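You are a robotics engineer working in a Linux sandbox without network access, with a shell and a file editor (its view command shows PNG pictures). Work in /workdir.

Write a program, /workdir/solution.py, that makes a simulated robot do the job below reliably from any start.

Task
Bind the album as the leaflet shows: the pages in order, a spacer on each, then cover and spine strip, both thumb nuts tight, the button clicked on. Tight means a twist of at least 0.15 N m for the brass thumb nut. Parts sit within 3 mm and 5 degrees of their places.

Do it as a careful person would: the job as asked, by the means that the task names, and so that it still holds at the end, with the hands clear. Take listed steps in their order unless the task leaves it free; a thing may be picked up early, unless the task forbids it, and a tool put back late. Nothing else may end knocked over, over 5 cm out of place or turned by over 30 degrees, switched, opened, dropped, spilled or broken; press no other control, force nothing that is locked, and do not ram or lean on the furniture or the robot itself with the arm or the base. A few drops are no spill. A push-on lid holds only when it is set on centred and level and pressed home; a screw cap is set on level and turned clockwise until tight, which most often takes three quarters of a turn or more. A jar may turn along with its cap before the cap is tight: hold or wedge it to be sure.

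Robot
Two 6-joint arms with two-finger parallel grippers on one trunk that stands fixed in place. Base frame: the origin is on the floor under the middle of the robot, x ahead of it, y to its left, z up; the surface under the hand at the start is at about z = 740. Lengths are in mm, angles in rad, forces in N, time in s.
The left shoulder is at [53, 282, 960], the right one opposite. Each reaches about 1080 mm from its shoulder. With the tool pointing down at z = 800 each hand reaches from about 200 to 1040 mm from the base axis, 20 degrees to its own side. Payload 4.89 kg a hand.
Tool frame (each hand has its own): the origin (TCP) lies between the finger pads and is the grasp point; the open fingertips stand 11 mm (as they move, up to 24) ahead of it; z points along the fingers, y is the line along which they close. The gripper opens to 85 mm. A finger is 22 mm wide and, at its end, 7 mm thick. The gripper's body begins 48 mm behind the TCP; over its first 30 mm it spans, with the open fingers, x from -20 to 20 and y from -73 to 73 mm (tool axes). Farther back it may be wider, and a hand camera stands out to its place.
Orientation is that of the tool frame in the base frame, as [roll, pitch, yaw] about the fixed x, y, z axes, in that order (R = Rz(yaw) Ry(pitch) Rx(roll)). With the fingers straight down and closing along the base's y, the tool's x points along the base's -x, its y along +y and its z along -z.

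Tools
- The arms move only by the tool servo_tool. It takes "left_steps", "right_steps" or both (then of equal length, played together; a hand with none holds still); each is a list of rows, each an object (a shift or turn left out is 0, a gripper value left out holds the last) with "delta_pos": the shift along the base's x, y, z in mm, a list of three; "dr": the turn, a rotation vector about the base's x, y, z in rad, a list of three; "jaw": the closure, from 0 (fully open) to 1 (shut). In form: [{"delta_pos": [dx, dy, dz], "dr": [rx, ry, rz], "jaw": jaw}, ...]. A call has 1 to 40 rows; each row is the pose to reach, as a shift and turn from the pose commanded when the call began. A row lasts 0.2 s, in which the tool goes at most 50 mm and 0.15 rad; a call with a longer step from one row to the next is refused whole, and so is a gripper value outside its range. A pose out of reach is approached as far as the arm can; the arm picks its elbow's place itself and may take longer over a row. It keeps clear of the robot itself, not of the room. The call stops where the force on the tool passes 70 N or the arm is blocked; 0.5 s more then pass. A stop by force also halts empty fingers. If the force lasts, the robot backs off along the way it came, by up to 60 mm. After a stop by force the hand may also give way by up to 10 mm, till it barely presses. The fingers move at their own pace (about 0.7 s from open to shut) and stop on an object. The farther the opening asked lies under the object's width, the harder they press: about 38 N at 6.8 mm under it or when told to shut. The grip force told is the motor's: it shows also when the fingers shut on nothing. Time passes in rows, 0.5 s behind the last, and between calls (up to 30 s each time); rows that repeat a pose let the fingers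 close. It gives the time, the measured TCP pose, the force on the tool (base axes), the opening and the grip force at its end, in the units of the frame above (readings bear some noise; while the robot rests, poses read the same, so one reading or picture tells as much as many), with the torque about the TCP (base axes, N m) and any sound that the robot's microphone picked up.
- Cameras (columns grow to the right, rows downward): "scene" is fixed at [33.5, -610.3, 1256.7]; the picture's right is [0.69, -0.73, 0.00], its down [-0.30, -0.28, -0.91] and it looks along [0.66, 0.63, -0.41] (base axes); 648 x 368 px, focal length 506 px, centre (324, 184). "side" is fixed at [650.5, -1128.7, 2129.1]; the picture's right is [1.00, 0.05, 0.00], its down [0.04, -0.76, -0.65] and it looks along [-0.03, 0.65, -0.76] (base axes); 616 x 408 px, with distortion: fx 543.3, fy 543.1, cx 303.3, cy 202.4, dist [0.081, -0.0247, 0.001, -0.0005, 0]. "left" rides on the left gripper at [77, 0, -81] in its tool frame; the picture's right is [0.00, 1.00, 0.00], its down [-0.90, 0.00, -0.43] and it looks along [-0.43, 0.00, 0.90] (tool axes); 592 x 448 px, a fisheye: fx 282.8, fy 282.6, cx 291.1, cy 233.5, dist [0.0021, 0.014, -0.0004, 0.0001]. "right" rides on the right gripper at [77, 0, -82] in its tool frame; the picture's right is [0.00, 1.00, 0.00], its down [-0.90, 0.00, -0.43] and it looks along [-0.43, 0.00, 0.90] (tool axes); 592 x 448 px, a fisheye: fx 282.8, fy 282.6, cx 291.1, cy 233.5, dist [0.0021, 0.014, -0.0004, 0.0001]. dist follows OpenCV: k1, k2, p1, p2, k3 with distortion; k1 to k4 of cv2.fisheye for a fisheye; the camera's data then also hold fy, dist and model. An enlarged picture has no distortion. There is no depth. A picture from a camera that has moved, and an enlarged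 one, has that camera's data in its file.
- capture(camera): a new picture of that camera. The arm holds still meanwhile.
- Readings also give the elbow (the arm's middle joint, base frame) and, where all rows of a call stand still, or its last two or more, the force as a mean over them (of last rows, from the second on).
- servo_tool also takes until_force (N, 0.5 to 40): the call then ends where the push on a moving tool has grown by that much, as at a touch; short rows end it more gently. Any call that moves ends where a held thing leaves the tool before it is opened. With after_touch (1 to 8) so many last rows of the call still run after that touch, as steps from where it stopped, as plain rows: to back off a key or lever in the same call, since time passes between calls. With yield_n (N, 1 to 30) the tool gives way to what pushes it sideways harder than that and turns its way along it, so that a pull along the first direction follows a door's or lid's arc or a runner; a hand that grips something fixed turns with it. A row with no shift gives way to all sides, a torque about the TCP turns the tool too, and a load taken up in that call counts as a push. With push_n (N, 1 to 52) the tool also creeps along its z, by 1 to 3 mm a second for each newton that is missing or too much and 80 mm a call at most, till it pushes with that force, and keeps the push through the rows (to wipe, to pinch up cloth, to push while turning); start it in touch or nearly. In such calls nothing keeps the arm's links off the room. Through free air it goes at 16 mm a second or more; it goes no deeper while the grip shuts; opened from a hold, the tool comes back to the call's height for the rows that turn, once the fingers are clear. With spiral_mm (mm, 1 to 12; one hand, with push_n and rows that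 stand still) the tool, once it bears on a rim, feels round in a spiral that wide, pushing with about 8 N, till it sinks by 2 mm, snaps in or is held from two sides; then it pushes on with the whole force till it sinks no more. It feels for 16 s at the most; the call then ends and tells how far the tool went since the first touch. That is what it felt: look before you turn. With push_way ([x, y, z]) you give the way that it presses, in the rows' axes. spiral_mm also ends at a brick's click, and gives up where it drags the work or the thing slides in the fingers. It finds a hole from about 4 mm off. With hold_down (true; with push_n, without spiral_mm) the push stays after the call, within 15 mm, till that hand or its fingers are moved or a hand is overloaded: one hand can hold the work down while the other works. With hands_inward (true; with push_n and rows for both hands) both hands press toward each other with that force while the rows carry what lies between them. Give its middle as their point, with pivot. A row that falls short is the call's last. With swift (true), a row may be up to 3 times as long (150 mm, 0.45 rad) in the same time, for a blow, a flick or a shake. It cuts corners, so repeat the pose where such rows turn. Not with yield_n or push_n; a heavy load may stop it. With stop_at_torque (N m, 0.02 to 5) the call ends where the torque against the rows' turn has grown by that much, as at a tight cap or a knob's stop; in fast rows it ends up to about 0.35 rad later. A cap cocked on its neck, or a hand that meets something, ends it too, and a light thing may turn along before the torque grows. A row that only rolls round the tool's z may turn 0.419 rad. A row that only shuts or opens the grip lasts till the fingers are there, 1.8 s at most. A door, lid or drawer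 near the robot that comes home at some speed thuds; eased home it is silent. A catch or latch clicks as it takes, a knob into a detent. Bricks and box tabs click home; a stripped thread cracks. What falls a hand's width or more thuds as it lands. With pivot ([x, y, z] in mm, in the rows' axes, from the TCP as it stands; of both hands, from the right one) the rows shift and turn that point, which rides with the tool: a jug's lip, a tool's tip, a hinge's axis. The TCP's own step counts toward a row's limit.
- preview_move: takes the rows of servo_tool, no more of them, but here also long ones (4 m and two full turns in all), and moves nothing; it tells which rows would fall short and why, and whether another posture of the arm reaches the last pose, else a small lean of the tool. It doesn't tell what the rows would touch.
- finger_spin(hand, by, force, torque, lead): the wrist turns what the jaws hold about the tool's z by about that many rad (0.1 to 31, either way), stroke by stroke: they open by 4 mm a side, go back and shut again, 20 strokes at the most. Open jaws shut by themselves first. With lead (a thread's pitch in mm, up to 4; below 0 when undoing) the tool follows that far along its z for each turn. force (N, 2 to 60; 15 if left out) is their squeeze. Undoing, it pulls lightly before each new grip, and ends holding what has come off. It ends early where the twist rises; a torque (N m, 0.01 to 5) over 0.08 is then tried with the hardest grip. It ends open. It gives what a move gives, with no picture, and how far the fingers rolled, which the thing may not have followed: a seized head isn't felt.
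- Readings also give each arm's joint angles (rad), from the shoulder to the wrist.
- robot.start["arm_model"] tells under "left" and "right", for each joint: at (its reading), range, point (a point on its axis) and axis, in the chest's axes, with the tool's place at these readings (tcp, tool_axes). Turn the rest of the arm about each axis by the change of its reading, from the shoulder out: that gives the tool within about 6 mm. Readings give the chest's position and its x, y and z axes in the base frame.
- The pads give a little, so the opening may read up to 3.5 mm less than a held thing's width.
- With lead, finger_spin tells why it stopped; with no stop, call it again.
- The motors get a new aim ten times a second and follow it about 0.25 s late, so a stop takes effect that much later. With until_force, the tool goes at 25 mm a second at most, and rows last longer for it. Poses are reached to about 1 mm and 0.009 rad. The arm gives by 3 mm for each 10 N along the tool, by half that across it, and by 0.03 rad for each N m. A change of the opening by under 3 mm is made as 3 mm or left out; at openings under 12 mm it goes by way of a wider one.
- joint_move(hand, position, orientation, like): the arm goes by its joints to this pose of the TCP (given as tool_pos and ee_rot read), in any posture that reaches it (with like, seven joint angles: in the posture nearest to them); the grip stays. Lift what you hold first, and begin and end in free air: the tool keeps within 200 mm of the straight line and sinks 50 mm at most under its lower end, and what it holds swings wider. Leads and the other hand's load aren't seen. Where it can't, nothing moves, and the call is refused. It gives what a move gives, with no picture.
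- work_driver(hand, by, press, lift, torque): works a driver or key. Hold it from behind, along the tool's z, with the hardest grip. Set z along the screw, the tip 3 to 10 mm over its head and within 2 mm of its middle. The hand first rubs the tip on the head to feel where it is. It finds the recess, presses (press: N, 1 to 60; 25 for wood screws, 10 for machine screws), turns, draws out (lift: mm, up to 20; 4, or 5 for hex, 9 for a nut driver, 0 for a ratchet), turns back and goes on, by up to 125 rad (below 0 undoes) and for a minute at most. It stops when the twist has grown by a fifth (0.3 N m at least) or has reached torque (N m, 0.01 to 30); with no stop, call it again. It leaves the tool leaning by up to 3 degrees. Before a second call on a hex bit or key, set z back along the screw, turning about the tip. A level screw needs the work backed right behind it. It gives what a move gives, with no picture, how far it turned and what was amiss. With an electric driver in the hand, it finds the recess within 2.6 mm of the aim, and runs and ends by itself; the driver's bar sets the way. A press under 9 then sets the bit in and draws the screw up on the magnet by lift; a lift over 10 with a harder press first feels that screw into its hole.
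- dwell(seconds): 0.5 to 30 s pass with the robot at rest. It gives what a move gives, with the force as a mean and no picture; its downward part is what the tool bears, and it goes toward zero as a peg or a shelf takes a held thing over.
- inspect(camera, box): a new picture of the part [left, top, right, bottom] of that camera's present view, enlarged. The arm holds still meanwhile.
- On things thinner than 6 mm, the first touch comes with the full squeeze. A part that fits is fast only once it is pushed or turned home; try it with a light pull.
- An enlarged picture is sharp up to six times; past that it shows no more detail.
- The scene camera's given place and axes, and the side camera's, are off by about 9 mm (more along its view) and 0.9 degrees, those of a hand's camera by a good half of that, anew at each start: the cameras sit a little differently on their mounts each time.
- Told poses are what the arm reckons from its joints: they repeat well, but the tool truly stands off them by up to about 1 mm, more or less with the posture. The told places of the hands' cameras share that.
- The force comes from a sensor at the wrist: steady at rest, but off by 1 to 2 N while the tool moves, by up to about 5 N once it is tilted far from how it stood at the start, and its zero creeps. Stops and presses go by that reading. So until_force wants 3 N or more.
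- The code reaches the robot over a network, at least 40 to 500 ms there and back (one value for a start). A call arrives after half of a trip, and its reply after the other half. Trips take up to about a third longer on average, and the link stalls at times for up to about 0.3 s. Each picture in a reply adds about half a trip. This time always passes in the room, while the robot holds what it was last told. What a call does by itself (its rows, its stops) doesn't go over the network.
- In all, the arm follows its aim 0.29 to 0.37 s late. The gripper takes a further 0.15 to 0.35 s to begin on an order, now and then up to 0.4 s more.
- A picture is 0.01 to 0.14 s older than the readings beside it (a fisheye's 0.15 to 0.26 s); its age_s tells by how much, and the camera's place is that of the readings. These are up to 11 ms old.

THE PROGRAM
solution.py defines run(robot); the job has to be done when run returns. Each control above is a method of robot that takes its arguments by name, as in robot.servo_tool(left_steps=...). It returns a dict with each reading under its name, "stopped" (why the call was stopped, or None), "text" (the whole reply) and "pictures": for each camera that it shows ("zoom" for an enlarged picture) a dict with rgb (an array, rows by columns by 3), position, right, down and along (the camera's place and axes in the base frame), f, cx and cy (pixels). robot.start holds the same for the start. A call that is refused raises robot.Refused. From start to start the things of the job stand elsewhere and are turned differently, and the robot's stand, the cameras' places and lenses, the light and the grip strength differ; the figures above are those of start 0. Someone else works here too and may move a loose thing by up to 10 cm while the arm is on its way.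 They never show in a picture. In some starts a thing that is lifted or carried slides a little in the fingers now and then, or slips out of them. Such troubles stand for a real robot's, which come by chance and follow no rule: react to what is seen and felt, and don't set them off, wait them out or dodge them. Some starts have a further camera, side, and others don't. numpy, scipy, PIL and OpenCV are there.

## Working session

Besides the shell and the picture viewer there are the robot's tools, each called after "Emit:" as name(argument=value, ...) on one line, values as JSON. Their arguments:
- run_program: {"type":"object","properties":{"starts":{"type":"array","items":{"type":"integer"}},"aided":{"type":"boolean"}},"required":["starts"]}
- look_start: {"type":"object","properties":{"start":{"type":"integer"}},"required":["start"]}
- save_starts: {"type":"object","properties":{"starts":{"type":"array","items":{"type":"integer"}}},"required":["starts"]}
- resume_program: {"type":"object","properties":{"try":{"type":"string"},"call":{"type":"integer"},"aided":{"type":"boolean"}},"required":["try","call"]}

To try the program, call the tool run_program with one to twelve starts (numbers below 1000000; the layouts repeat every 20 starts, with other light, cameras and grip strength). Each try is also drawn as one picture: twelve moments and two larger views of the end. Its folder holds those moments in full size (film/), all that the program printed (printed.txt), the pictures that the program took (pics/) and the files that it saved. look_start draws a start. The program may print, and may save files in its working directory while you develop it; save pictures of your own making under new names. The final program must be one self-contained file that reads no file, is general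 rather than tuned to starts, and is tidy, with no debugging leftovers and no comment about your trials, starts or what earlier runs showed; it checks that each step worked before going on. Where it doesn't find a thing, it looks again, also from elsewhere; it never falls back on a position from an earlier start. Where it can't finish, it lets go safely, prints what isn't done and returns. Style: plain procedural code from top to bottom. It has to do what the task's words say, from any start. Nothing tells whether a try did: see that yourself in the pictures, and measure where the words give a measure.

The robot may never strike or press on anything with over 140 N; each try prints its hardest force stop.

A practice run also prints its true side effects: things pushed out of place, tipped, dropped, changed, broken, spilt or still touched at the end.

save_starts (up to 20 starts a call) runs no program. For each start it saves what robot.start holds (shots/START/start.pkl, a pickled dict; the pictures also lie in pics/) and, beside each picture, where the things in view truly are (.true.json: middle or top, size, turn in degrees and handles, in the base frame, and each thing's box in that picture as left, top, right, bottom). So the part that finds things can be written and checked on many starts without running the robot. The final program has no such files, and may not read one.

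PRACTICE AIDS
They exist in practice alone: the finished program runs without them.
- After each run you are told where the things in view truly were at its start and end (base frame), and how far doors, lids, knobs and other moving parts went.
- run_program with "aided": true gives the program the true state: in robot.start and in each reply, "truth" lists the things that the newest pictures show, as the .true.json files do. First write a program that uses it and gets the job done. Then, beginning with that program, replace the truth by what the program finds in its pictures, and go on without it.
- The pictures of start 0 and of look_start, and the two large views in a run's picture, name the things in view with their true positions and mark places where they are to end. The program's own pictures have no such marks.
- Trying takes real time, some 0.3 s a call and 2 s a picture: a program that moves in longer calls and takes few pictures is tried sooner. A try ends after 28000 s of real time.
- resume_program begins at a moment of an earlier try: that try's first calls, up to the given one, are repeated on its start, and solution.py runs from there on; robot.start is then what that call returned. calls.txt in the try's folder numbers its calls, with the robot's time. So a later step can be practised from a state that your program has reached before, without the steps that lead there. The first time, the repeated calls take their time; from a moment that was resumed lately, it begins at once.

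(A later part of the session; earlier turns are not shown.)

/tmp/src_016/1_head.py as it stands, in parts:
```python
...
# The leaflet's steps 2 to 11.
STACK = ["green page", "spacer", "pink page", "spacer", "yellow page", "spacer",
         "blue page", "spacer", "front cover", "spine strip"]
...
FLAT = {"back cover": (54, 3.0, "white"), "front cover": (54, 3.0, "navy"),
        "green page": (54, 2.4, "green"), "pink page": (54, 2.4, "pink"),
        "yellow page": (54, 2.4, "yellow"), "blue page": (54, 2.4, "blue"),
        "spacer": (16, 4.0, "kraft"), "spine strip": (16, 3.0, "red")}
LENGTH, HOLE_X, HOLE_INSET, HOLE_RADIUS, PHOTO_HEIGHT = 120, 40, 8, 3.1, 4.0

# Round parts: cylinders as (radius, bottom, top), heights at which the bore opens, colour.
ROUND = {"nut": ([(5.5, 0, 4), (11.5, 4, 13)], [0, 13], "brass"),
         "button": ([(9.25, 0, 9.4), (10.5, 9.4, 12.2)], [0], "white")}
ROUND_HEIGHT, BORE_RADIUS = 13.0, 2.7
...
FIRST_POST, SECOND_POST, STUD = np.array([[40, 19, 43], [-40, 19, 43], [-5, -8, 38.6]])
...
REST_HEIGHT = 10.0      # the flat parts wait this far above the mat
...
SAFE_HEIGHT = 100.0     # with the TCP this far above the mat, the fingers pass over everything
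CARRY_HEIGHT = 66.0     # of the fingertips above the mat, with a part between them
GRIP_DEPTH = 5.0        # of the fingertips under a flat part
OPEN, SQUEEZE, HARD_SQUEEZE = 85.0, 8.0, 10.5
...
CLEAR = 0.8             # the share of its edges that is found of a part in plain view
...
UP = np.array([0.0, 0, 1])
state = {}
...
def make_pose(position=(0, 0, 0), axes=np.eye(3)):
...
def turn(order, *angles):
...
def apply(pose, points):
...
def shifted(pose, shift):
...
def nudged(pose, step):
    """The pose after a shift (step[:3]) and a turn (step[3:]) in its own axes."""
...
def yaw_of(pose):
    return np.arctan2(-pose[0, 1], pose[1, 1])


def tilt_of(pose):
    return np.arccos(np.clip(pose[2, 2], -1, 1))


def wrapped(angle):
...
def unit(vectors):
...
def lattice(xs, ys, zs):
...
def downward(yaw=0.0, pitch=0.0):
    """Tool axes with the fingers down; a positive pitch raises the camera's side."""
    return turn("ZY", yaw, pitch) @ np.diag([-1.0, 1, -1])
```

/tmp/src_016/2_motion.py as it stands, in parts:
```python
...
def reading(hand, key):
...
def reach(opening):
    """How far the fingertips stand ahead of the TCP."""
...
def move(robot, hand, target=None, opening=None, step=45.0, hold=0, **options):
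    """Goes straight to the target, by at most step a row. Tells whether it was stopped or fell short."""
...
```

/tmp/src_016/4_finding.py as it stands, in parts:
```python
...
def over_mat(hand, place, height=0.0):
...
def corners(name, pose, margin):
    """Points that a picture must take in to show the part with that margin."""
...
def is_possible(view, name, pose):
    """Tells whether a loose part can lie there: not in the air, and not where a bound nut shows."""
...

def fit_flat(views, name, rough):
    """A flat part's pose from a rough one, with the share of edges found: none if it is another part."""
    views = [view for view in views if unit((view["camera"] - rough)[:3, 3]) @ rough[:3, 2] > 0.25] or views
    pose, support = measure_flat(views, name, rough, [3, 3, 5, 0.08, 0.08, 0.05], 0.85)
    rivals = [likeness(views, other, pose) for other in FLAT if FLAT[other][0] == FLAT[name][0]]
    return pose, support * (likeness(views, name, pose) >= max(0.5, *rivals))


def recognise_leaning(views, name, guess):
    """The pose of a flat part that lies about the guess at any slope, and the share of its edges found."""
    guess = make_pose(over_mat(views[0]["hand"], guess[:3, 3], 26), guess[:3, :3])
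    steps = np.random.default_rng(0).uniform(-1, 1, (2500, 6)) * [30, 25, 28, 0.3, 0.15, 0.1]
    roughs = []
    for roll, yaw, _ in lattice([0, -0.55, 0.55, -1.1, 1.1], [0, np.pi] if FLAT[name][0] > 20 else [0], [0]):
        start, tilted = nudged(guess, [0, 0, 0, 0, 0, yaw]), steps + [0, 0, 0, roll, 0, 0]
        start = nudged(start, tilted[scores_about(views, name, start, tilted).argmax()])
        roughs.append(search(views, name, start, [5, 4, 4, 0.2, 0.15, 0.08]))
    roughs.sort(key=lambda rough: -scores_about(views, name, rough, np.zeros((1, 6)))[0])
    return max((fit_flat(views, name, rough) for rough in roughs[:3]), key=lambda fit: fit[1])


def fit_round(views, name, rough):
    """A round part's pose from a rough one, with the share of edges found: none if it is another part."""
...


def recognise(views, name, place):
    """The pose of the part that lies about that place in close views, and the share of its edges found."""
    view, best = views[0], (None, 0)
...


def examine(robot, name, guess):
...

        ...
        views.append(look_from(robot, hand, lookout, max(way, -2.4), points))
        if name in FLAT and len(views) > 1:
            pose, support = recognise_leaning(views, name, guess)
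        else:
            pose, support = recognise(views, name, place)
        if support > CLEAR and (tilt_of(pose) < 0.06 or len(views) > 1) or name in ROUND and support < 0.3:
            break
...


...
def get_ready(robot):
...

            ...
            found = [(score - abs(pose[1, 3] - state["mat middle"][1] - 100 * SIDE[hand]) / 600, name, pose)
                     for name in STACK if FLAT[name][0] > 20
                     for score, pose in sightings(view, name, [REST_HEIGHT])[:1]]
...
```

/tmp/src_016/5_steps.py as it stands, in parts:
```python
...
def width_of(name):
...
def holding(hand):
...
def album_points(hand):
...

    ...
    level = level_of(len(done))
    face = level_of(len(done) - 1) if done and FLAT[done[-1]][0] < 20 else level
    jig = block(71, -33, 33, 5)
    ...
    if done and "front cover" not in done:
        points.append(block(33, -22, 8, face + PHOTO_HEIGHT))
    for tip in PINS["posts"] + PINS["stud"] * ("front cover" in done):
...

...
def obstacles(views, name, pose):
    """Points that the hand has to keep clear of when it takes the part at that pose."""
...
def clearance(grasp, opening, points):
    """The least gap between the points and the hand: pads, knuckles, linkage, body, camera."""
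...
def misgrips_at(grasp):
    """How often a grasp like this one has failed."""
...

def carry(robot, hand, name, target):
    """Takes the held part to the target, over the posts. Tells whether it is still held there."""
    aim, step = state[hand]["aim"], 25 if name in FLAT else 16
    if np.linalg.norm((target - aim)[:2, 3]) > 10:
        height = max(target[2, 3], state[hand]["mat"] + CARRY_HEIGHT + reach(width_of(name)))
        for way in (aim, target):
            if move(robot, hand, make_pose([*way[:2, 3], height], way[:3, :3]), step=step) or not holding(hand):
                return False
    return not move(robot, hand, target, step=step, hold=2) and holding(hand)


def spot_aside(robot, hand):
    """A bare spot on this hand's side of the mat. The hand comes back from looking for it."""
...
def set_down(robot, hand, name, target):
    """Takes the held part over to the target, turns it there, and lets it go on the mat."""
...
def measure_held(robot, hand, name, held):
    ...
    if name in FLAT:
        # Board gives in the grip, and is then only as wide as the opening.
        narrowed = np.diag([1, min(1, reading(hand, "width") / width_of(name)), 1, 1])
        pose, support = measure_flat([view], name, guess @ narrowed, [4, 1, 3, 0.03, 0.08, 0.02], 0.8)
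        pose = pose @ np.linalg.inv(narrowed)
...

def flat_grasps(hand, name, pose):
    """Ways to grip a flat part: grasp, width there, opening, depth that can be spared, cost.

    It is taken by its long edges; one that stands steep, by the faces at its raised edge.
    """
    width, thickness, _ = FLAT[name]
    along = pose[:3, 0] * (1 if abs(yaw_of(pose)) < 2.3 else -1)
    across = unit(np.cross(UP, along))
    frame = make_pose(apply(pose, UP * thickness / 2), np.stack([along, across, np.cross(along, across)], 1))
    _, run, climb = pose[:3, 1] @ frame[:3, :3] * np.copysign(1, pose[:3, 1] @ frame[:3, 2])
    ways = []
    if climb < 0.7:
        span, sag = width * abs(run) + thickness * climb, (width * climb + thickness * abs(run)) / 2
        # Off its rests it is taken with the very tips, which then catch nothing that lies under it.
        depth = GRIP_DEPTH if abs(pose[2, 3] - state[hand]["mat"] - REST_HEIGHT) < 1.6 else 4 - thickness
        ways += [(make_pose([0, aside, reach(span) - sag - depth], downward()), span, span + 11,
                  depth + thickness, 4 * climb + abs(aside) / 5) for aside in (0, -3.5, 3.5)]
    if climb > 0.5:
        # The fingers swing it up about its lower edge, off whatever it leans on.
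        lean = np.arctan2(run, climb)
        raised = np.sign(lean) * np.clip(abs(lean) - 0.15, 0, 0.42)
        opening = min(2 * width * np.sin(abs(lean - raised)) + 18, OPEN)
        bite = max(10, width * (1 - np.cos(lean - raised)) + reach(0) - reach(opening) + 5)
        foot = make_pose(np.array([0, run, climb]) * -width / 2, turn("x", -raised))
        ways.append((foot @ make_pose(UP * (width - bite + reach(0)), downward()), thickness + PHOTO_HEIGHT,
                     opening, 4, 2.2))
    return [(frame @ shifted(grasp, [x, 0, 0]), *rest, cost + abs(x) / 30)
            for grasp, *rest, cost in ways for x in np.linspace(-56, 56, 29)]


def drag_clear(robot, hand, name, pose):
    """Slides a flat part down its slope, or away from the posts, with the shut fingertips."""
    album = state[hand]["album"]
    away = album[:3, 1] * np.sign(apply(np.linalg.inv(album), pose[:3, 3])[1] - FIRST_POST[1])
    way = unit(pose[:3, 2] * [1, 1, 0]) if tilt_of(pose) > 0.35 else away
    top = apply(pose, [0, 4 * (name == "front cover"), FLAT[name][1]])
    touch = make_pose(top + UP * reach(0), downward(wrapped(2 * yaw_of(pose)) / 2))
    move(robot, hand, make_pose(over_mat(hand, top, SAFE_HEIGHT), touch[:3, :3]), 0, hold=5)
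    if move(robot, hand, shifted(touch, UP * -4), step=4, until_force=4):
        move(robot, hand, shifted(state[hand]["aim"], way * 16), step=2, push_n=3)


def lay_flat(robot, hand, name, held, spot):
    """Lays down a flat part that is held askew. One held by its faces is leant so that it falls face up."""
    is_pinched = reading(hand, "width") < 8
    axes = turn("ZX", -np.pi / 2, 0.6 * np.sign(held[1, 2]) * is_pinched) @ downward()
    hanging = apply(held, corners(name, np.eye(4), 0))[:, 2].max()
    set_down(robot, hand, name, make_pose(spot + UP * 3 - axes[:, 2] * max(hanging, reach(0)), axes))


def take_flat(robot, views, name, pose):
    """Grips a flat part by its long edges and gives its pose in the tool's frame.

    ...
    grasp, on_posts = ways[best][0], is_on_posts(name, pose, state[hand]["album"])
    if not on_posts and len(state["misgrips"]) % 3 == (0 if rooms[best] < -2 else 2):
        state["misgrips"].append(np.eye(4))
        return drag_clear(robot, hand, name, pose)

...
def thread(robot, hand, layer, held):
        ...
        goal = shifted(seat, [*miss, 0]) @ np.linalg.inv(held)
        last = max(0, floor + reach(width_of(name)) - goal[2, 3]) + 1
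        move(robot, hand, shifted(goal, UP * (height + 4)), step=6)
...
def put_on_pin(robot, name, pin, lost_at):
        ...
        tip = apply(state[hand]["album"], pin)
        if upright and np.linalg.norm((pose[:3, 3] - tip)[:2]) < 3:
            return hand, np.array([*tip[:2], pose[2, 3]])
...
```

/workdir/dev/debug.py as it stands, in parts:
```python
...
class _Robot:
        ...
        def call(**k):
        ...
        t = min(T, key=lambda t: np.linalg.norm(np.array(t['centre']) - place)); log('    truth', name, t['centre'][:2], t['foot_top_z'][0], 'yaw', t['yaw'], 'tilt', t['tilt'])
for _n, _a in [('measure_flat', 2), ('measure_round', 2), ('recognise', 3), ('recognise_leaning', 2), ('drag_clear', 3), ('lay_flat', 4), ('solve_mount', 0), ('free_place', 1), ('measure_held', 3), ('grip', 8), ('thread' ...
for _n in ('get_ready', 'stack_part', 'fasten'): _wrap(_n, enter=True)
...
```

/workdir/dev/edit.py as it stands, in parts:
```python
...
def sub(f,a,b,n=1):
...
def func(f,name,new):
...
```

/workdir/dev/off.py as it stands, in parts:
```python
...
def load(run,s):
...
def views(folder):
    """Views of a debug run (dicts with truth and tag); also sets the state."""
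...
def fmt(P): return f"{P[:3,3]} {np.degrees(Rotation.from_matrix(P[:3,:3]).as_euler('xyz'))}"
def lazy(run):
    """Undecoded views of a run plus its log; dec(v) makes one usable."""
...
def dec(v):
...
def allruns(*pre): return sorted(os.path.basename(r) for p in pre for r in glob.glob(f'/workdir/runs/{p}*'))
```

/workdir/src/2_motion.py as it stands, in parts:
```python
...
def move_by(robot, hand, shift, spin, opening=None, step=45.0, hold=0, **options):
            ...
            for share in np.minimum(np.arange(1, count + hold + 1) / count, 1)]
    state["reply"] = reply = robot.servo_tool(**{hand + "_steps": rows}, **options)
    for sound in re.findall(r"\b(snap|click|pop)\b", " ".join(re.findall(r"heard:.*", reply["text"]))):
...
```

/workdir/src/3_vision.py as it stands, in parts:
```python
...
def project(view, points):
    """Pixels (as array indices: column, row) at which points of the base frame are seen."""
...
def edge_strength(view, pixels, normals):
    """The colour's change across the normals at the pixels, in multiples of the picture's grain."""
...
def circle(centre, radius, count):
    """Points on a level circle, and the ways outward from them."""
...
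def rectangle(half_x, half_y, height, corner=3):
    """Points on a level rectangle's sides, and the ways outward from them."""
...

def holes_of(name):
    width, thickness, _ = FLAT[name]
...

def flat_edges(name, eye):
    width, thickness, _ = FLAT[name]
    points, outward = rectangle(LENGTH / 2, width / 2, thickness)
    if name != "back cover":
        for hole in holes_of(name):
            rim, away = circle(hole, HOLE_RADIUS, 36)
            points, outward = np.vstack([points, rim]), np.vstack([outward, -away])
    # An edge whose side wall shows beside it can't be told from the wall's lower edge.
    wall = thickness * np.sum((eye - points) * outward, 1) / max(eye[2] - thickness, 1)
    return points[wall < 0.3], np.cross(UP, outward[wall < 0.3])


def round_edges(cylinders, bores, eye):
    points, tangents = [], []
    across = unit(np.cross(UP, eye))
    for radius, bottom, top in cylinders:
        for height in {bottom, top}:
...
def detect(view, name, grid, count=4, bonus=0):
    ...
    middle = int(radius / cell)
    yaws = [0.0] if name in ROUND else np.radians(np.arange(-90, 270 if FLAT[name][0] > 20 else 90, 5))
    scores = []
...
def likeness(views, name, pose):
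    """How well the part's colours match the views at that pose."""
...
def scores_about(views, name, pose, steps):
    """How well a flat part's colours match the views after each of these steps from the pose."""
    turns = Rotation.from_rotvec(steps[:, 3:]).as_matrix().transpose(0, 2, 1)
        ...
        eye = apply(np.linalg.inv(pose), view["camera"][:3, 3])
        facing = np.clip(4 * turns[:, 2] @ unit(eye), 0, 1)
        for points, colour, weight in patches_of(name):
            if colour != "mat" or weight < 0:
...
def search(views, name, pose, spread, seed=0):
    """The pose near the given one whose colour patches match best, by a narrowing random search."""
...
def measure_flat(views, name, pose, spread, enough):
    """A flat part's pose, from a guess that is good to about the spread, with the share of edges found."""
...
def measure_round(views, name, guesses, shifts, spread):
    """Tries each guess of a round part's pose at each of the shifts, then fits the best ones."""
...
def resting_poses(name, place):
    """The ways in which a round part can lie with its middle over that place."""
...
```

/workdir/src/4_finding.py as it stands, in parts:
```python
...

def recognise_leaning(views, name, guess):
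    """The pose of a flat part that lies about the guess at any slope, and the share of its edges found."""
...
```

```bash
cd /workdir; s(){ python3 dev/rep.py 016_start$1 $2 $3 | sed -e 's/servo_tool //; s/recognise_leaning/lean/' | cut -c1-140; }; s 33 430 480 | head -22;  s 37 382 466 | grep -v "sightings\| rec " | head -22; s 39 254 345 | grep -v "sightings\| rec " | head -22; s 23 680 725 | head -16
```

```text
== 016_start33
438 ## DROP spacer 0.9 [607.8 -16.8 839.8]
439 thread right 7 = False
443 sightings v140 spacer 0.6@510,161,749 0.6@510,161,759 0.5@452,-202,774 0.5@512,135,774 0.5@450,-202,759
446 sightings v141 spacer 0.6@827,109,758 0.6@825,-12,758 0.6@599,-52,758 0.6@827,177,758 0.6@657,389,758
448 sightings v142 spacer 0.7@613,9,759 0.5@827,-14,759 0.5@513,-424,759 0.5@827,-82,759 0.5@791,-504,759
452 rec (v144) (None,0)
454 lean (v144,v145) spacer = (<[607.1 -14.6 797.5] [15. 1.9 -1.3]>,0.5)
456 lean (v144,v145,v146) spacer = (<[607.6 -19.6 786.1] [50.3 -2.4 0.6]>,0.3)
461 rec (v148) (None,0)
463 lean (v148,v149) spacer = (<[608.6 -25.3 798.4] [-18. 1.9 1.4]>,0.5)
465 lean (v148,v149,v150) spacer = (<[587.8 -24.9 796.1] [ 1.9 -1. -0.5]>,0.0)
468 sightings v151 spacer 0.6@827,101,758 0.6@827,-12,758 0.6@599,-52,758 0.6@827,169,758 0.6@715,389,758
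470 sightings v152 spacer 0.7@613,11,759 0.6@827,-16,759 0.5@827,-84,759 0.5@513,-424,759 0.5@791,-504,759
472 sightings v153 spacer 0.6@510,175,749 0.5@512,155,759 0.5@470,175,774 0.5@516,137,774 0.5@506,105,749
474 sightings v154 spacer 0.7@606,-22,794 0.7@646,15,749 0.7@614,-6,774 0.6@634,5,759 0.5@540,-32,759
476 rec (v155) (None,0)
478 lean (v155,v156) spacer = (<[608.7 -17.1 779.8] [-30.6 -1.7 -0.6]>,0.4)
480 lean (v155,v156,v157) spacer = (<[608.3 -17.9 795.2] [57. 1.7 -0.4]>,0.3)
== 016_start37
397 ## DROP spine strip 1.0 [602.7 -11.4 839.4]
398 thread right 9 = False
407 truth spine strip [603.0, 15.0] 749.0 yaw -90.0 tilt 0
409 * left {'until_force': 4} [603.9, 13.8, 776.3] F [-0.3, -0.2, 1.4] w 0.0 21.7 ['stopped in row 20']
410 drag_clear left spine strip = None
417 truth spine strip [604.0, 27.0] 749.0 yaw -90.0 tilt 0
421 * left {'until_force': 4} [604.0, 27.2, 776.3] F [0.1, -0.3, 1.3] w 27.3 0.2 ['stopped in row 8 ']
421 grip left spine strip <[603.6 27.4 748.7] [ 0. 0. -0.2]> <[603.6 27.4 772.0] [-180. 0. 179.8]> 16.0 27.0 4.0 = False
428 truth spine strip [604.0, 27.0] 749.0 yaw -90.0 tilt 0
432 * left {'until_force': 4} [591.7, 27.4, 776.1] F [0.2, -0.4, 1.2] w 26.9 0.0 ['stopped in row 8 ']
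432 grip left spine strip <[603.5 27.3 748.7] [ 0. 0. -0.3]> <[591.5 27.4 772.0] [180. 0. 179.7]> 16.0 27.0 4.0 = False
439 truth spine strip [604.0, 27.0] 749.0 yaw -90.0 tilt 0
441 * left {'until_force': 4} [604.0, 27.2, 776.0] F [-0.3, -0.9, 1.3] w 0.0 32.0 ['stopped in row 20']
442 drag_clear left spine strip = None
449 truth spine strip [604.0, 41.0] 749.0 yaw -90.0 tilt 0
453 * left {'until_force': 4} [604.0, 40.7, 772.9] F [-0.1, -0.7, 0.7] w 26.9 0.0 ['stopped in row 9 ']
456 grip left spine strip <[603.7 40.7 748.9] [ 0. 0. -0.2]> <[603.7 40.7 772.2] [180. 0. 179.8]> 16.0 27.0 4.0 = True
464 thread left 9 = True
== 016_start39
270 ## DROP spacer 0.8 [570.3 -59.7 838.7]
271 thread right 5 = False
279 truth spacer [569.0, -80.0] 749.0 yaw 87.0 tilt 180
286 * right {'until_force': 4} [615.9, -86.3, 781.9] F [-0.2, -0.8, 0.4] w 27.2 0.1 ['stopped in row 8 ']
286 grip right spacer <[568.4 -80.4 749.3] [ 0. 0. -3.3]> <[616.1 -86.6 773.6] [180. 0. 176.7]> 16.0 27.0 4.0 = False
293 truth spacer [569.0, -80.0] 749.0 yaw 87.0 tilt 180
297 * right {'until_force': 4} [592.6, -85.7, 781.4] F [-0.4, -0.2, 0.8] w 26.9 0.1 ['stopped in row 8 ']
297 grip right spacer <[568.8 -80.6 748.8] [ 0. 0. -3.3]> <[592.5 -85.5 773.1] [180. 0. 176.7]> 16.0 27.0 4.0 = False
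304 truth spacer [569.0, -80.0] 749.0 yaw 87.0 tilt 180
306 * right {'until_force': 4} [569.3, -80.6, 776.6] F [-0.1, -0.3, 1.2] w 0.0 23.7 ['stopped in row 19']
307 drag_clear right spacer = None
314 truth spacer [568.0, -96.0] 749.0 yaw 87.0 tilt 180
317 grip right spacer <[567.9 -95.7 748.9] [ 0. 0. -3.2]> <[567.9 -95.7 773.2] [-180. 0. 176.8]> 16.0 27.0 4.0 = False
324 truth spacer [597.0, -105.0] 749.0 yaw 87.0 tilt 180
330 grip right spacer <[ 596.4 -105.5 749.0] [ 0. 0. -3.]> <[ 596.4 -105.5 773.3] [180. 0. 177.]> 16.0 27.0 4.0 = True
338 thread right 5 = True
== 016_start23
680 ## DROP button 1.0 [598.9 -39. 839.9]
681 set_on left button = None
685 sightings v202 button 2.1@598,-89,749 0.8@604,-73,749 0.7@890,108,749 0.6@588,-73,749
687 sightings v203 button 2.5@598,2,749 1.1@600,-13,749 0.8@596,18,749 0.7@882,-203,749 0.6@884,-181,749
691 rec (v205) (<[620.2 -18.8 808.4] [ 7.7 81.4 -83.2]>,0.5)
693 rec (v205,v206) (<[596.8 -30.6 812.7] [-176.9 2.1 -179.9]>,0.3)
695 rec (v205,v206,v207) (<[598.7 -39. 806.0] [-179.3 2.9 -180. ]>,0.2)
700 rec (v209) (None,0)
705 rec (v211) (<[593.0 -26.8 802.3] [ -0. 76.3 -71.9]>,0.4)
707 rec (v211,v212) (<[616.9 -28.2 812.4] [-178.6 1. -180. ]>,0.3)
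710 sightings v213 button 1.3@598,-39,793 1.1@616,-43,749 0.5@634,-43,793 0.5@646,-45,749 0.4@664,-45,749
714 rec (v215) (<[557.8 -38.5 801.9] [-0.8 78.1 0. ]>,0.4)
716 rec (v215,v216) (<[625.1 -39.7 802.4] [ 1.3 79. 12. ]>,0.4)
718 rec (v215,v216,v217) (<[599.7 -39.6 793.5] [5.1 4.1 0.2]>,0.4)
720 rec (v218) (<[558.0 -38.3 801.8] [-0.5 78.8 0. ]>,0.4)
```

```bash
cd /workdir; python3 dev/see.py 016_33:144,155,156 016_23:215,216,217; grep -n "recognise (v155)\|recognise (v144)" runs/016_start33/log.txt | cut -c1-150;  grep -n "recognise (v2[0-9]*) button" runs/016_start23/log.txt | cut -c1-150 | head -12; python3 - <<'E'
exec(open('/workdir/dev/off.py').read())
for r,n,k in (('016_start33',155,'spacer'),('016_start23',215,'button')):
    V,L=lazy(r); print([(t['centre'],t['foot_top_z'],t['tilt']) for t in V[n]['truth'] if k in t['name']])
E
```

```text
364: 452  718.1  recognise (v144) spacer [613.9 9.9 759.1] = (None,0)
405: 476  770.5  recognise (v155) spacer [606.5 -22.6 794.1] = (None,0)
458: 672 1633.3  recognise (v200) button [727.4 36.2 749.4] = (<[724.94 33.83 748.76] [0. 0.8 0. ]>,0.84)
470: 691 1669.1  recognise (v205) button [599. 2.3 749.2] = (<[620.23 -18.88 808.44] [ 7.7 81.4 -83.2]>,0.51)
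481: 700 1689.3  recognise (v209) button [598.8 -89.4 749.4] = (None,0)
486: 705 1697.5  recognise (v211) button [599. 2.3 749.2] = (<[593.01 -26.88 802.39] [ -0. 76.3 -71.9]>,0.44)
502: 714 1713.4  recognise (v215) button [598.2 -39.3 793.2] = (<[557.82 -38.58 801.99] [-0.8 78.1 0. ]>,0.47)
531: 720 1733.9  recognise (v218) button [598.2 -39.3 793.2] = (<[558.02 -38.3 801.84] [-0.5 78.8 0. ]>,0.46)
565: 726 1753.3  recognise (v221) button [634.2 -43.3 793.2] = (<[604.85 -38.14 761.24] [-0.1 -3.6 -0. ]>,0.52)
600: 737 1787.2  recognise (v226) button [597.1 -90. 749.4] = (None,0)
605: 742 1795.4  recognise (v228) button [560.9 -12.1 749.2] = (<[581.1 -41.63 770.7 ] [ 2.3 78.4 -84.1]>,0.58)
617: 748 1810.5  recognise (v231) button [598.9 1.9 749.2] = (<[593.12 -26.93 802.2 ] [ -0.1 76.3 -72. ]>,0.39)
631: 759 1833.4  recognise (v236) button [564.3 -40.3 793.2] = (<[551.74 -34.22 808.05] [ 1.5 77.7 -48.1]>,0.45)
650: 765 1848.5  recognise (v239) button [654.3 -48.3 749.2] = (<[626.91 -34.67 802.08] [-0.8 80.5 72. ]>,0.58)
[([604.0, -12.0, 775.0], [773.0, 777.0], 0), ([604.0, -12.0, 768.0], [766.0, 770.0], 0), ([604.0, -11.0, 781.0], [779.0, 783.0], 0), ([608.0, -20.0, 794.0], [786.0, 802.0], 90)]
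[([600.0, -40.0, 803.0], [791.0, 815.0], 26)]
```

View /tmp/m.png

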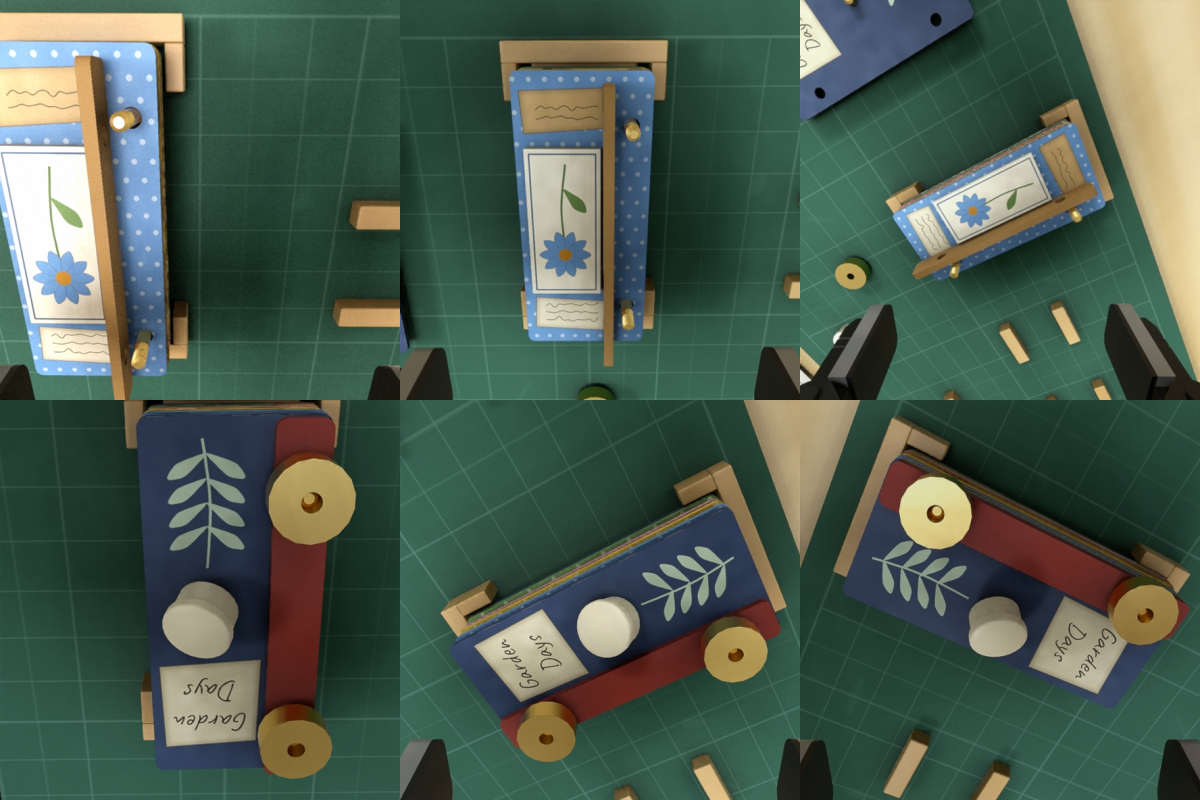

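```bash
cd /workdir; cat > /tmp/e.py <<'E'
exec(open('/workdir/dev/edit.py').read())
func('3_vision.py','flat_edges','''
def flat_edges(name, eye):
    width, thickness, _ = FLAT[name]
    near, far = (thickness, 0) if eye[2] > 0 else (0, thickness)
    outline, sideways = points, outward = rectangle(LENGTH / 2, width / 2, near)
    if name != "back cover":
        for hole in holes_of(name):
            rim, away = circle([*hole[:2], near], HOLE_RADIUS, 36)
            points, outward = np.vstack([points, rim]), np.vstack([outward, -away])
    # An edge whose side wall shows beside it can be told from the wall's other edge only if the wall shows wide.
    sight = unit(eye - points)
    bare = (thickness * np.sum(sight * outward, 1) < 0.3 * np.abs(sight[:, 2])) & (abs(unit(eye)[2]) > 0.25)
    wide = thickness * np.sum(unit(eye - outline) * sideways, 1) > 2.3
    walls = [outline[wide], outline[wide] + UP * (far - near)]
    return np.vstack([points[bare], *walls]), np.cross(UP, np.vstack([outward[bare], sideways[wide], sideways[wide]]))
''')
sub('3_vision.py','''        facing = np.clip(4 * turns[:, 2] @ unit(eye), 0, 1)
''','''        facing = np.clip(4 * turns[:, 2] @ unit(eye), 0, 1) if is_board(name) else 1
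''')
sub('3_vision.py','''"""How well a flat part's colours match the views after''','''"""How well the part's colours match the views after''')
sub('3_vision.py','''def holes_of(name):''','''def is_board(name):
    """Pages and covers have a face and a spine; spacers and the strip are alike from either side."""
    return name in FLAT and FLAT[name][0] > 2 * HOLE_INSET


def holes_of(name):''')
sub('3_vision.py','270 if FLAT[name][0] > 20 else','270 if is_board(name) else')
sub('4_finding.py','for name in STACK if FLAT[name][0] > 20','for name in STACK if is_board(name)')
sub('5_steps.py','if done and FLAT[done[-1]][0] < 20 else','if done and not is_board(done[-1]) else')
func('4_finding.py','fit_flat','''
def fit_flat(views, name, rough):
    """A flat part's pose from a rough one, with the share of edges found: none if it is another part."""
    facing = [unit((view["camera"] - rough)[:3, 3]) @ rough[:3, 2] for view in views]
    of_face = [view for view, share in zip(views, facing) if (share if is_board(name) else abs(share)) > 0.25]
    if not of_face:
        return rough, 0
    pose, support = measure_flat(of_face if is_board(name) else views, name, rough, [3, 3, 5, 0.08, 0.08, 0.05], 0.85)
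    rivals = [likeness(of_face, other, pose) for other in FLAT if is_board(other) == is_board(name)]
    return pose, support * (likeness(of_face, name, pose) >= max(0.4, *rivals))
''')
func('4_finding.py','recognise_leaning','''
def recognise_leaning(views, name, guess):
    """The pose of a flat part that lies about the guess at any slope, and the share of its edges found."""
    guess = make_pose(over_mat(views[0]["hand"], guess[:3, 3], 26), guess[:3, :3])
    steps = np.random.default_rng(0).uniform(-1, 1, (2500, 6)) * [30, 25, 28, 0.3, 0.15, 0.1]
    rolls, yaws = (np.arange(-2, 3), [0, np.pi]) if is_board(name) else (np.arange(-3, 4), [0])
    roughs = []
    for roll, yaw, _ in lattice(0.53 * rolls, yaws, [0]):
        start, tilted = nudged(guess, [0, 0, 0, 0, 0, yaw]), steps + [0, 0, 0, roll, 0, 0]
        start = nudged(start, tilted[scores_about(views, name, start, tilted).argmax()])
        roughs.append(search(views, name, start, [5, 4, 4, 0.2 if is_board(name) else 0.03, 0.15, 0.08]))
    roughs.sort(key=lambda rough: -scores_about(views, name, rough, np.zeros((1, 6)))[0])
    return max((fit_flat(views, name, rough) for rough in roughs[:3 if is_board(name) else 7]), key=lambda fit: fit[1])
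''')
sub('4_finding.py','''def recognise(views, name, place):''','''def recognise_cocked(views, name, guess):
    """The pose of a round part that lies about the guess at any tilt, and the share of its edges found."""
    start, across = make_pose(over_mat(views[0]["hand"], guess[:3, 3])), np.arange(-39, 40, 3)
    steps = np.pad(lattice(across, across, np.arange(-9, 58, 3)), ((0, 0), (0, 3)))
    scores, best = scores_about(views, name, start, steps), (None, 0)
    for _ in range(3):
        step = steps[scores.argmax()]
        rough = nudged(start, step)
        scores[np.linalg.norm(steps[:, :2] - step[:2], axis=1) < 18] = 0
        if best[1] < CLEAR and is_possible(views[0], name, rough):
            guesses = [rough @ make_pose(UP * 9, turn("ZY", yaw, tilt)) @ make_pose(UP * -ROUND_HEIGHT / 2)
                       for tilt in np.linspace(0, np.pi, 11)
                       for yaw in np.linspace(0, 2 * np.pi, int(1 + 20 * np.sin(tilt)), endpoint=False)]
            fit = fit_round(views, name, rough, guesses, lattice(*[np.arange(-3, 3.1)] * 2, np.arange(-7.5, 6, 1.5)))
            best = max(best, fit, key=lambda each: each[1])
    return best


def recognise(views, name, place):''')
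func('4_finding.py','fit_round','''
def fit_round(views, name, rough, guesses=None, shifts=None):
    """A round part's pose from a rough one, with the share of edges found: none if it is another part."""
    if guesses is None:
        guesses, shifts = resting_poses(name, rough[:3, 3]), lattice(*[np.arange(-6, 6.1, 0.6)] * 2, [0])
    pose, support = measure_round(views, name, guesses, shifts, [1, 1, 1, 0.05, 0.05, 0.05])
    rivals = [likeness(views, other, rough) for other in ROUND]
    return pose, support * (likeness(views, name, rough) >= max(0.4, *rivals))
''')
E
python3 /tmp/e.py; cat >> dev/off.py <<'E'
import re
def parse(s):
    m=re.search(r'<\[(.*?)\] \[(.*?)\]>',s); return make_pose(np.array(m[1].split(),float),turn('xyz',*np.radians(np.array(m[2].split(),float))))
def at(run,call):
    """Views and log of a run, with the state as it was at the start of the step that holds that call."""
    V,L=lazy(run); d=pickle.load(open(f'/workdir/runs/{run}/views.pkl','rb'))['states']
    state.update(pickle.loads(d[max(c for c in d if c<=call)])); state['misgrips']=[]; return V,L
E
cat > /tmp/c.py <<'E'
exec(open('/workdir/dev/off.py').read())
V,L=at('016_start33',450)
for ns,p in (((144,145),[613.9,9.9,759]),((144,145,146),[613.9,9.9,759]),((155,156),[606.5,-22.6,794]),((155,156,157),[606.5,-22.6,794])):
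    t=time.time(); P,s=recognise_leaning([dec(V[n]) for n in ns],'spacer',make_pose(p)); print(ns,fmt(P),round(s,2),round(time.time()-t,1))
V,L=at('016_start23',700)
for ns,p in (((205,206),[599,2,749]),((215,216),[598,-39,793]),((215,216,217),[598,-39,793]),((221,222),[634,-43,793])):
    t=time.time(); P,s=recognise_cocked([dec(V[n]) for n in ns],'button',make_pose(p)); print(ns,P is not None and (fmt(P),np.degrees(tilt_of(P)).round()),round(s,2),round(time.time()-t,1))
V,L=at('016_start24',170)
v=dec(V[59]); P=make_pose([667.2,47.7,748.8],turn('z',-0.005)); pts=obstacles([v],'pink page',P); im=v['rgb'].copy()
for u in project(v,pts): cv2.circle(im,tuple(np.clip(u,-1e4,1e4).astype(int)),2,(255,0,255),-1)
cv2.imwrite('/tmp/m.png',cv2.resize(im,None,fx=600/im.shape[0],fy=600/im.shape[0],interpolation=cv2.INTER_AREA)[...,::-1])
E
python3 /tmp/c.py
```

```text
(144, 145) [606.65 -19.24 791.4 ] [59.88  0.27 -0.12] 0.55 4.5
(144, 145, 146) [607.05 -16.99 793.22] [100.36  -0.02  -0.05] 0.6 6.7
(155, 156) [608.72 -23.25 795.31] [-100.04   -0.16   -0.05] 0.61 4.4
(155, 156, 157) [608.62 -22.92 794.09] [-99.62   0.38   0.03] 0.61 6.8
(205, 206) ('[602.89 -39.02 798.7 ] [-176.13   55.5   -31.67]', np.float64(124.0)) 0.38 4.2
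(215, 216) ('[598.19 -38.18 795.17] [ -2.85  20.23 -51.5 ]', np.float64(20.0)) 0.61 3.9
(215, 216, 217) ('[597.46 -37.84 796.47] [ -2.45  25.6  -51.61]', np.float64(26.0)) 0.9 2.2
(221, 222) ('[596.74 -37.82 796.6 ] [  3.65  29.18 -30.32]', np.float64(29.0)) 0.6 3.9
```

View /tmp/m.png

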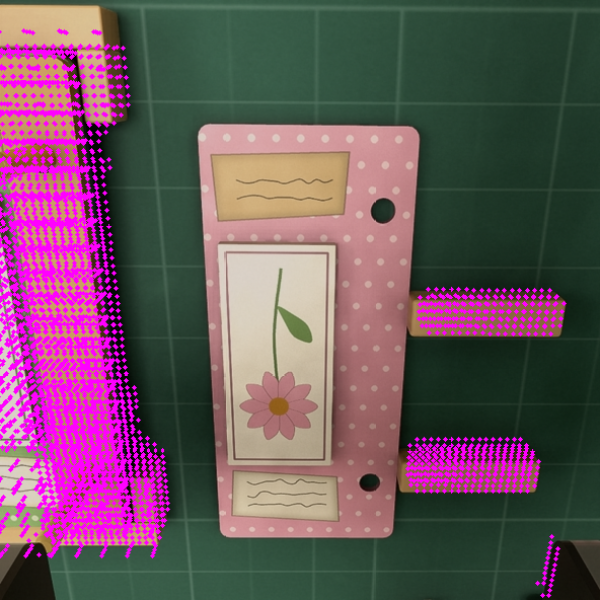

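```bash
cd /workdir; cat > /tmp/e.py <<'E'
exec(open('/workdir/dev/edit.py').read())
sub('4_finding.py','''        if name in FLAT and len(views) > 1:
            pose, support = recognise_leaning(views, name, guess)
        else:
            pose, support = recognise(views, name, place)
''','''        fits = [recognise(views, name, place)] if name in ROUND or len(views) == 1 else []
        if len(views) > 1 and not any(support > CLEAR for _, support in fits):
            fits.append((recognise_leaning if name in FLAT else recognise_cocked)(views, name, guess))
        pose, support = max(fits, key=lambda fit: fit[1])
''')
func('5_steps.py','flat_grasps','''
def flat_grasps(hand, name, pose):
    """Ways to grip a flat part: grasp, width there, opening, depth that can be spared, cost.

    It is taken by its long edges, by its photo or stud, or, if it stands steep, by its faces.
    """
    width, thickness, _ = FLAT[name]
    half_turn = np.pi * (abs(yaw_of(pose)) > 2.3)
    along = pose[:3, 0] * np.cos(half_turn)
    across = unit(np.cross(UP, along))
    frame = make_pose(apply(pose, UP * thickness / 2), np.stack([along, across, np.cross(along, across)], 1))
    _, run, climb = pose[:3, 1] @ frame[:3, :3] * np.copysign(1, pose[:3, 1] @ frame[:3, 2])
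    ways = []
    if climb < 0.7:
        span, sag = width * abs(run) + thickness * climb, (width * climb + thickness * abs(run)) / 2
        # Off its rests it is taken with the very tips, which then catch nothing that lies under it.
        on_rests = abs(pose[2, 3] - state[hand]["mat"] - REST_HEIGHT) < 1.6 and climb < 0.1
        depth, cost = (GRIP_DEPTH, 0) if on_rests else (4 - thickness, 1.5 + 10 * climb)
        ways += [(make_pose([0, aside, reach(span) - sag - depth], downward()), span, span + 11,
                  depth + thickness, cost + abs(aside) / 5) for aside in (0, -3.5, 3.5)]
    if climb > 0.5:
        # The fingers swing it up about its lower edge, off whatever it leans on.
        lean = np.arctan2(run, climb)
        raised = np.sign(lean) * np.clip(abs(lean) - 0.15, 0, 0.42)
        opening = min(2 * width * np.sin(abs(lean - raised)) + 18, OPEN)
        bite = max(10, width * (1 - np.cos(lean - raised)) + reach(0) - reach(opening) + 5)
        foot = make_pose(np.array([0, run, climb]) * -width / 2, turn("x", -raised))
        ways.append((foot @ make_pose(UP * (width - bite + reach(0)), downward()), thickness + PHOTO_HEIGHT,
                     opening, 4, 2.5))
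    ways = [(frame @ shifted(grasp, [x, 0, 0]), *rest, cost + abs(x) / 30)
            for grasp, *rest, cost in ways for x in np.linspace(-56, 56, 29)]
    if is_board(name) and climb < 0.75:
        place, span, cost = (STUD[:2], 5, 2.5) if name == "front cover" else (PHOTO_MIDDLE, PHOTO_WIDTH, 1.2)
        grasp = pose @ make_pose([*place, thickness + 0.6 + reach(span)], downward(half_turn))
        ways.append((grasp, span, span + 9, 2, cost + 2 * climb))
    return ways
''')
sub('1_head.py','''LENGTH, HOLE_X, HOLE_INSET, HOLE_RADIUS, PHOTO_HEIGHT = 120, 40, 8, 3.1, 4.0
''','''LENGTH, HOLE_X, HOLE_INSET, HOLE_RADIUS = 120, 40, 8, 3.1
PHOTO_MIDDLE, PHOTO_WIDTH, PHOTO_HEIGHT = (0, -7), 30, 4.0
''')
sub('1_head.py','''    return np.arctan2(-pose[0, 1], pose[1, 1])
''','''    return np.arctan2(-pose[0, 1], pose[1, 1])


def heading_of(pose):
    """The way along a flat part's length, however steep it stands."""
    return np.arctan2(pose[1, 0], pose[0, 0])
''')
sub('5_steps.py','np.pi * (abs(yaw_of(pose)) > 2.3)','np.pi * (abs(heading_of(pose)) > 2.3)')
func('5_steps.py','drag_clear','''
def drag_clear(robot, hand, name, pose):
    """Slides a flat part down its slope or away from the posts, or another way if that failed before."""
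    album = state[hand]["album"]
    away = album[:3, 1] * np.sign(apply(np.linalg.inv(album), pose[:3, 3])[1] - FIRST_POST[1])
    way = turn("z", misgrips_at(pose) * np.pi / 2) @ (pose[:3, 2] * [1, 1, 0] if tilt_of(pose) > 0.25 else away)
    way = unit(way - pose[:3, 2] * (way @ pose[:3, 2]))
    state["misgrips"].append(pose)
    top = apply(pose, [0, 10 * (name == "front cover"), FLAT[name][1]])
    touch = make_pose(top + UP * reach(0), downward(wrapped(2 * heading_of(pose)) / 2))
    move(robot, hand, make_pose(over_mat(hand, top, SAFE_HEIGHT), touch[:3, :3]), 0, hold=5)
    if move(robot, hand, shifted(touch, UP * -4), step=4, until_force=4):
        move(robot, hand, shifted(state[hand]["aim"], way * [24, 24, 12]), step=1.5, push_n=5)
''')
func('5_steps.py','lay_flat','''
def lay_flat(robot, hand, name, held, spot):
    """Lays down a flat part that is held askew. One held by its faces is leant so that it falls face up."""
    is_pinched = reading(hand, "width") < 8
    axes = turn("ZX", -np.pi / 2, 0.6 * np.sign(held[1, 2]) * is_pinched) @ downward()
    hanging = max(apply(held, corners(name, np.eye(4), 0))[:, 2].max(), reach(0))
    set_down(robot, hand, name, make_pose(spot + UP * 3 - axes @ [held[0, 3], 0, hanging], axes))
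''')
sub('5_steps.py','''    if not on_posts and len(state["misgrips"]) % 3 == (0 if rooms[best] < -2 else 2):
        state["misgrips"].append(np.eye(4))
''','''    if not on_posts and (rooms[best] < -1.5 and not misgrips_at(pose) or len(state["misgrips"]) % 3 == 2):
''')
sub('5_steps.py','"""Grips a flat part by its long edges and gives','"""Grips a flat part and gives')
func('5_steps.py','carry','''
def carry(robot, hand, name, target):
    """Takes the held part to the target, over the posts. Tells whether it is still held there."""
    aim, step = state[hand]["aim"], 25 if name in FLAT else 16
    if np.linalg.norm((target - aim)[:2, 3]) > 10:
        height = max(target[2, 3], state[hand]["mat"] + CARRY_HEIGHT + reach(reading(hand, "width")))
        righted = [(aim, target)] if aim[:3, 2] @ target[:3, 2] < 0.99 else []
        for place, way in [(aim, aim), *righted, (target, target)]:
            if move(robot, hand, make_pose([*place[:2, 3], height], way[:3, :3]), step=step) or not holding(hand):
                return False
    return not move(robot, hand, target, step=step, hold=2) and holding(hand)
''')
sub('5_steps.py','''        # Board gives in the grip, and is then only as wide as the opening.
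        narrowed = np.diag([1, min(1, reading(hand, "width") / width_of(name)), 1, 1])
''','''        # Board gives in a grip by its edges, and is then only as wide as the opening.
        share = reading(hand, "width") / width_of(name)
        narrowed = np.diag([1, share if 0.6 < share < 1 else 1, 1, 1])
''')
sub('5_steps.py','floor + reach(width_of(name)) - goal','floor + reach(reading(hand, "width")) - goal')
sub('5_steps.py','''        if upright and np.linalg.norm((pose[:3, 3] - tip)[:2]) < 3:''','''        if tilt_of(pose) < 0.15 and np.linalg.norm((pose[:3, 3] - tip)[:2]) < 3:''')
sub('1_head.py','''np.diag([-1.0, 1, -1])

''','''np.diag([-1.0, 1, -1])
''')
E
python3 /tmp/e.py; cat > /tmp/c.py <<'E'
exec(open('/workdir/dev/off.py').read())
# photo outline check, planner choices, and false candidates for the round search
V,L=at('016_start24',170); v=dec(V[59]); P,s=recognise([v],'pink page',np.array([667.2,47.7,748.8])); print(fmt(P),s)
ys=np.arange(-26,14,0.1); pts=lattice(np.arange(-25,26,5),ys,[6.4]).reshape(11,-1,3)
e=edge_strength(v,project(v,apply(P,pts)),np.array([1.,0])).mean(0); print('photo edges',[round(ys[i],1) for i in range(3,len(ys)-3) if e[i]==e[max(0,i-6):i+7].max() and e[i]>6])
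def plan(views,name,pose):
    hand=views[0]['hand']
    if tilt_of(pose)<0.05: pose=make_pose(pose[:3,3],turn('z',yaw_of(pose)))
    points, ways = obstacles(views, name, pose), flat_grasps(hand, name, pose)
    rooms = [min(clearance(nudged(grasp, [0, 0, 1.5 - spare + reach(width) - reach(opening), 0, 0, 0]), opening, points),0.5) for grasp, width, opening, spare, _ in ways]
    b=np.argmax([2 * room - way[-1] for room, way in zip(rooms, ways)]); return f'{fmt(ways[b][0])} w{ways[b][1]:.0f} room {rooms[b]:.1f}'
for r,c,ns,name,p in (('016_start24',141,(48,),'pink page',[666,37,749]),('016_start36',75,(28,29),'green page',[669,73,757]),('016_start33',237,(77,78),'yellow page',[649,20,760]),('016_start33',476,(155,156,157),'spacer',[606,-22,794]),('016_start25',98,(36,),'spacer',[683,-327,759])):
    V,L=at(r,c); vs=[dec(V[n]) for n in ns]; P,s=recognise(vs,name,np.array(p,float)) if len(ns)==1 else recognise_leaning(vs,name,make_pose(p)); print(r,name,fmt(P),round(s,2),'->',plan(vs,name,P))
for r in allruns('014','016'):
    V,L=lazy(r)
    for l in L:
        m=re.search(r'recognise \(v(\d+),v(\d+),v(\d+)\) (nut|button) \[(.*?)\] = .*,([\d.]+)\)',l)
        if m:
            V,_=at(r,int(l.split()[0])); P,s=recognise_cocked([dec(V[int(m[i])]) for i in (1,2,3)],m[4],make_pose(np.array(m[5].split(),float))); print(r[9:],m[4],m[5],m[6],'->',P is not None and (P[:3,3].round(),int(np.degrees(tilt_of(P)))),round(s,2))
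E
timeout 560 python3 /tmp/c.py 2>&1 | cut -c1-200 | head -40
```

```text
[667.24  47.76 748.8 ] [-0.34  0.29 -0.28] 1.0
photo edges [np.float64(-24.6), np.float64(-22.9), np.float64(-21.4), np.float64(-20.6), np.float64(-12.6), np.float64(-9.3), np.float64(-8.5), np.float64(-5.5), np.float64(-3.4), np.float64(0.2), np.
016_start24 pink page [666.03  37.33 748.93] [-0.48  0.21 -0.61] 1.0 -> [665.96  30.33 775.67] [-180.      0.    179.39] w30 room 0.1
016_start36 green page [669.57  73.17 757.52] [-17.91   0.01   3.54] 0.97 -> [669.48  74.73 785.13] [-162.09   -0.01 -176.46] w30 room 0.5
016_start33 yellow page [649.42  20.15 760.69] [-27.03  -0.14  -0.97] 0.98 -> [649.46  26.07 787.7 ] [-152.97    0.14  179.03] w30 room 0.1
016_start33 spacer [608.64 -22.91 794.09] [-99.55   0.35   0.04] 0.61 -> [608.77 -21.77 815.77] [-179.04   -0.35 -179.96] w8 room 0.5
016_start25 spacer [ 682.75 -327.12  759.32] [-0.71 -0.01 -1.07] 1.0 -> [ 682.75 -327.12  778.62] [180.     0.   178.93] w16 room 0.5
23 button 599. 2.3 749.2 0.26 -> (array([632., -36., 791.]), 124) 0.34
23 button 598.2 -39.3 793.2 0.40 -> (array([597., -38., 797.]), 26) 0.88
23 button 598.2 -39.3 793.2 0.38 -> (array([597., -37., 797.]), 26) 0.89
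23 button 634.2 -43.3 793.2 0.40 -> (array([597., -38., 796.]), 25) 0.81
23 button 560.9 -12.1 749.2 0.31 -> (array([598., -39., 803.]), 159) 0.32
23 button 598.9 1.9 749.2 0.26 -> (array([598., -38., 797.]), 24) 0.64
23 button 564.3 -40.3 793.2 0.39 -> (array([598., -37., 797.]), 26) 0.71
23 button 654.3 -48.3 749.2 0.42 -> (array([652., -39., 793.]), 105) 0.47
23 button 600.3 -40.3 793.2 0.38 -> (array([598., -38., 797.]), 26) 0.85
23 button 629.5 -4.2 749.2 0.40 -> (array([597., -39., 796.]), 30) 0.48
23 button 653.5 -8.2 749.2 0.44 -> (array([629., -37., 799.]), 92) 0.4
23 button 629.5 -4.2 749.2 0.41 -> (array([598., -38., 796.]), 24) 0.76
23 button 571.9 -47.7 793.2 0.36 -> (array([598., -38., 796.]), 24) 0.82
23 button 627.6 -85.9 749.4 0.37 -> (array([634., -53., 792.]), 104) 0.44
23 button 621.6 -23.9 793.4 0.45 -> (array([597., -38., 797.]), 31) 0.55
23 button 646.1 -76.2 749.4 0.39 -> (array([652., -37., 790.]), 107) 0.46
37 nut 691.2 2.7 749.1 0.69 -> (array([691.,   0., 762.]), 179) 0.69
37 nut 613.4 298.7 749.1 0.67 -> (array([614., 300., 762.]), 179) 0.67
38 nut 702.9 -63.7 748.8 0.70 -> (array([704., -60., 762.]), 179) 0.7
38 nut 724.6 -20.4 748.8 0.69 -> (array([725., -21., 761.]), 179) 0.68
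39 nut 573.2 140.2 749.3 0.68 -> (array([574., 138., 762.]), 179) 0.68
39 nut 633.1 46.3 749.3 0.70 -> (array([634.,  44., 762.]), 179) 0.7
39 nut 576.7 269.6 749.3 0.66 -> (array([577., 267., 762.]), 179) 0.66
```

```bash
cd /workdir; cat > /tmp/c.py <<'E'
exec(open('/workdir/dev/off.py').read())
V,L=at('016_start24',170); v=dec(V[59]); P,s=recognise([v],'pink page',np.array([667.2,47.7,748.8]))
ys=np.arange(-26,14,0.1); pts=lattice(np.arange(-25,26,5),ys,[6.4]).reshape(11,-1,3)
e=edge_strength(v,project(v,apply(P,pts)),np.array([1.,0])).mean(0); print('photo edges',[(float(round(ys[i],1)),int(e[i])) for i in range(3,len(ys)-3) if e[i]==e[max(0,i-6):i+7].max() and e[i]>12])
E
python3 /tmp/c.py
```

```text
photo edges [(-22.9, 66), (-21.4, 67), (-20.6, 66), (-9.3, 31), (-8.5, 36), (-5.5, 13), (4.6, 67), (5.4, 67), (6.9, 91)]
```

```bash
cd /workdir; sed -i 's/PHOTO_HEIGHT = (0, -7), 30/PHOTO_HEIGHT = (0, -8), 30/' src/1_head.py; sed -i 's/block(33, -22, 8,/block(33, -23, 7,/' src/5_steps.py; sed -i "s/('recognise_leaning', 2),/('recognise_leaning', 2), ('recognise_cocked', 2),/" dev/debug.py; dev/build.sh dev/debug.py dev/drops.py
```

```text
1466 solution.py
```

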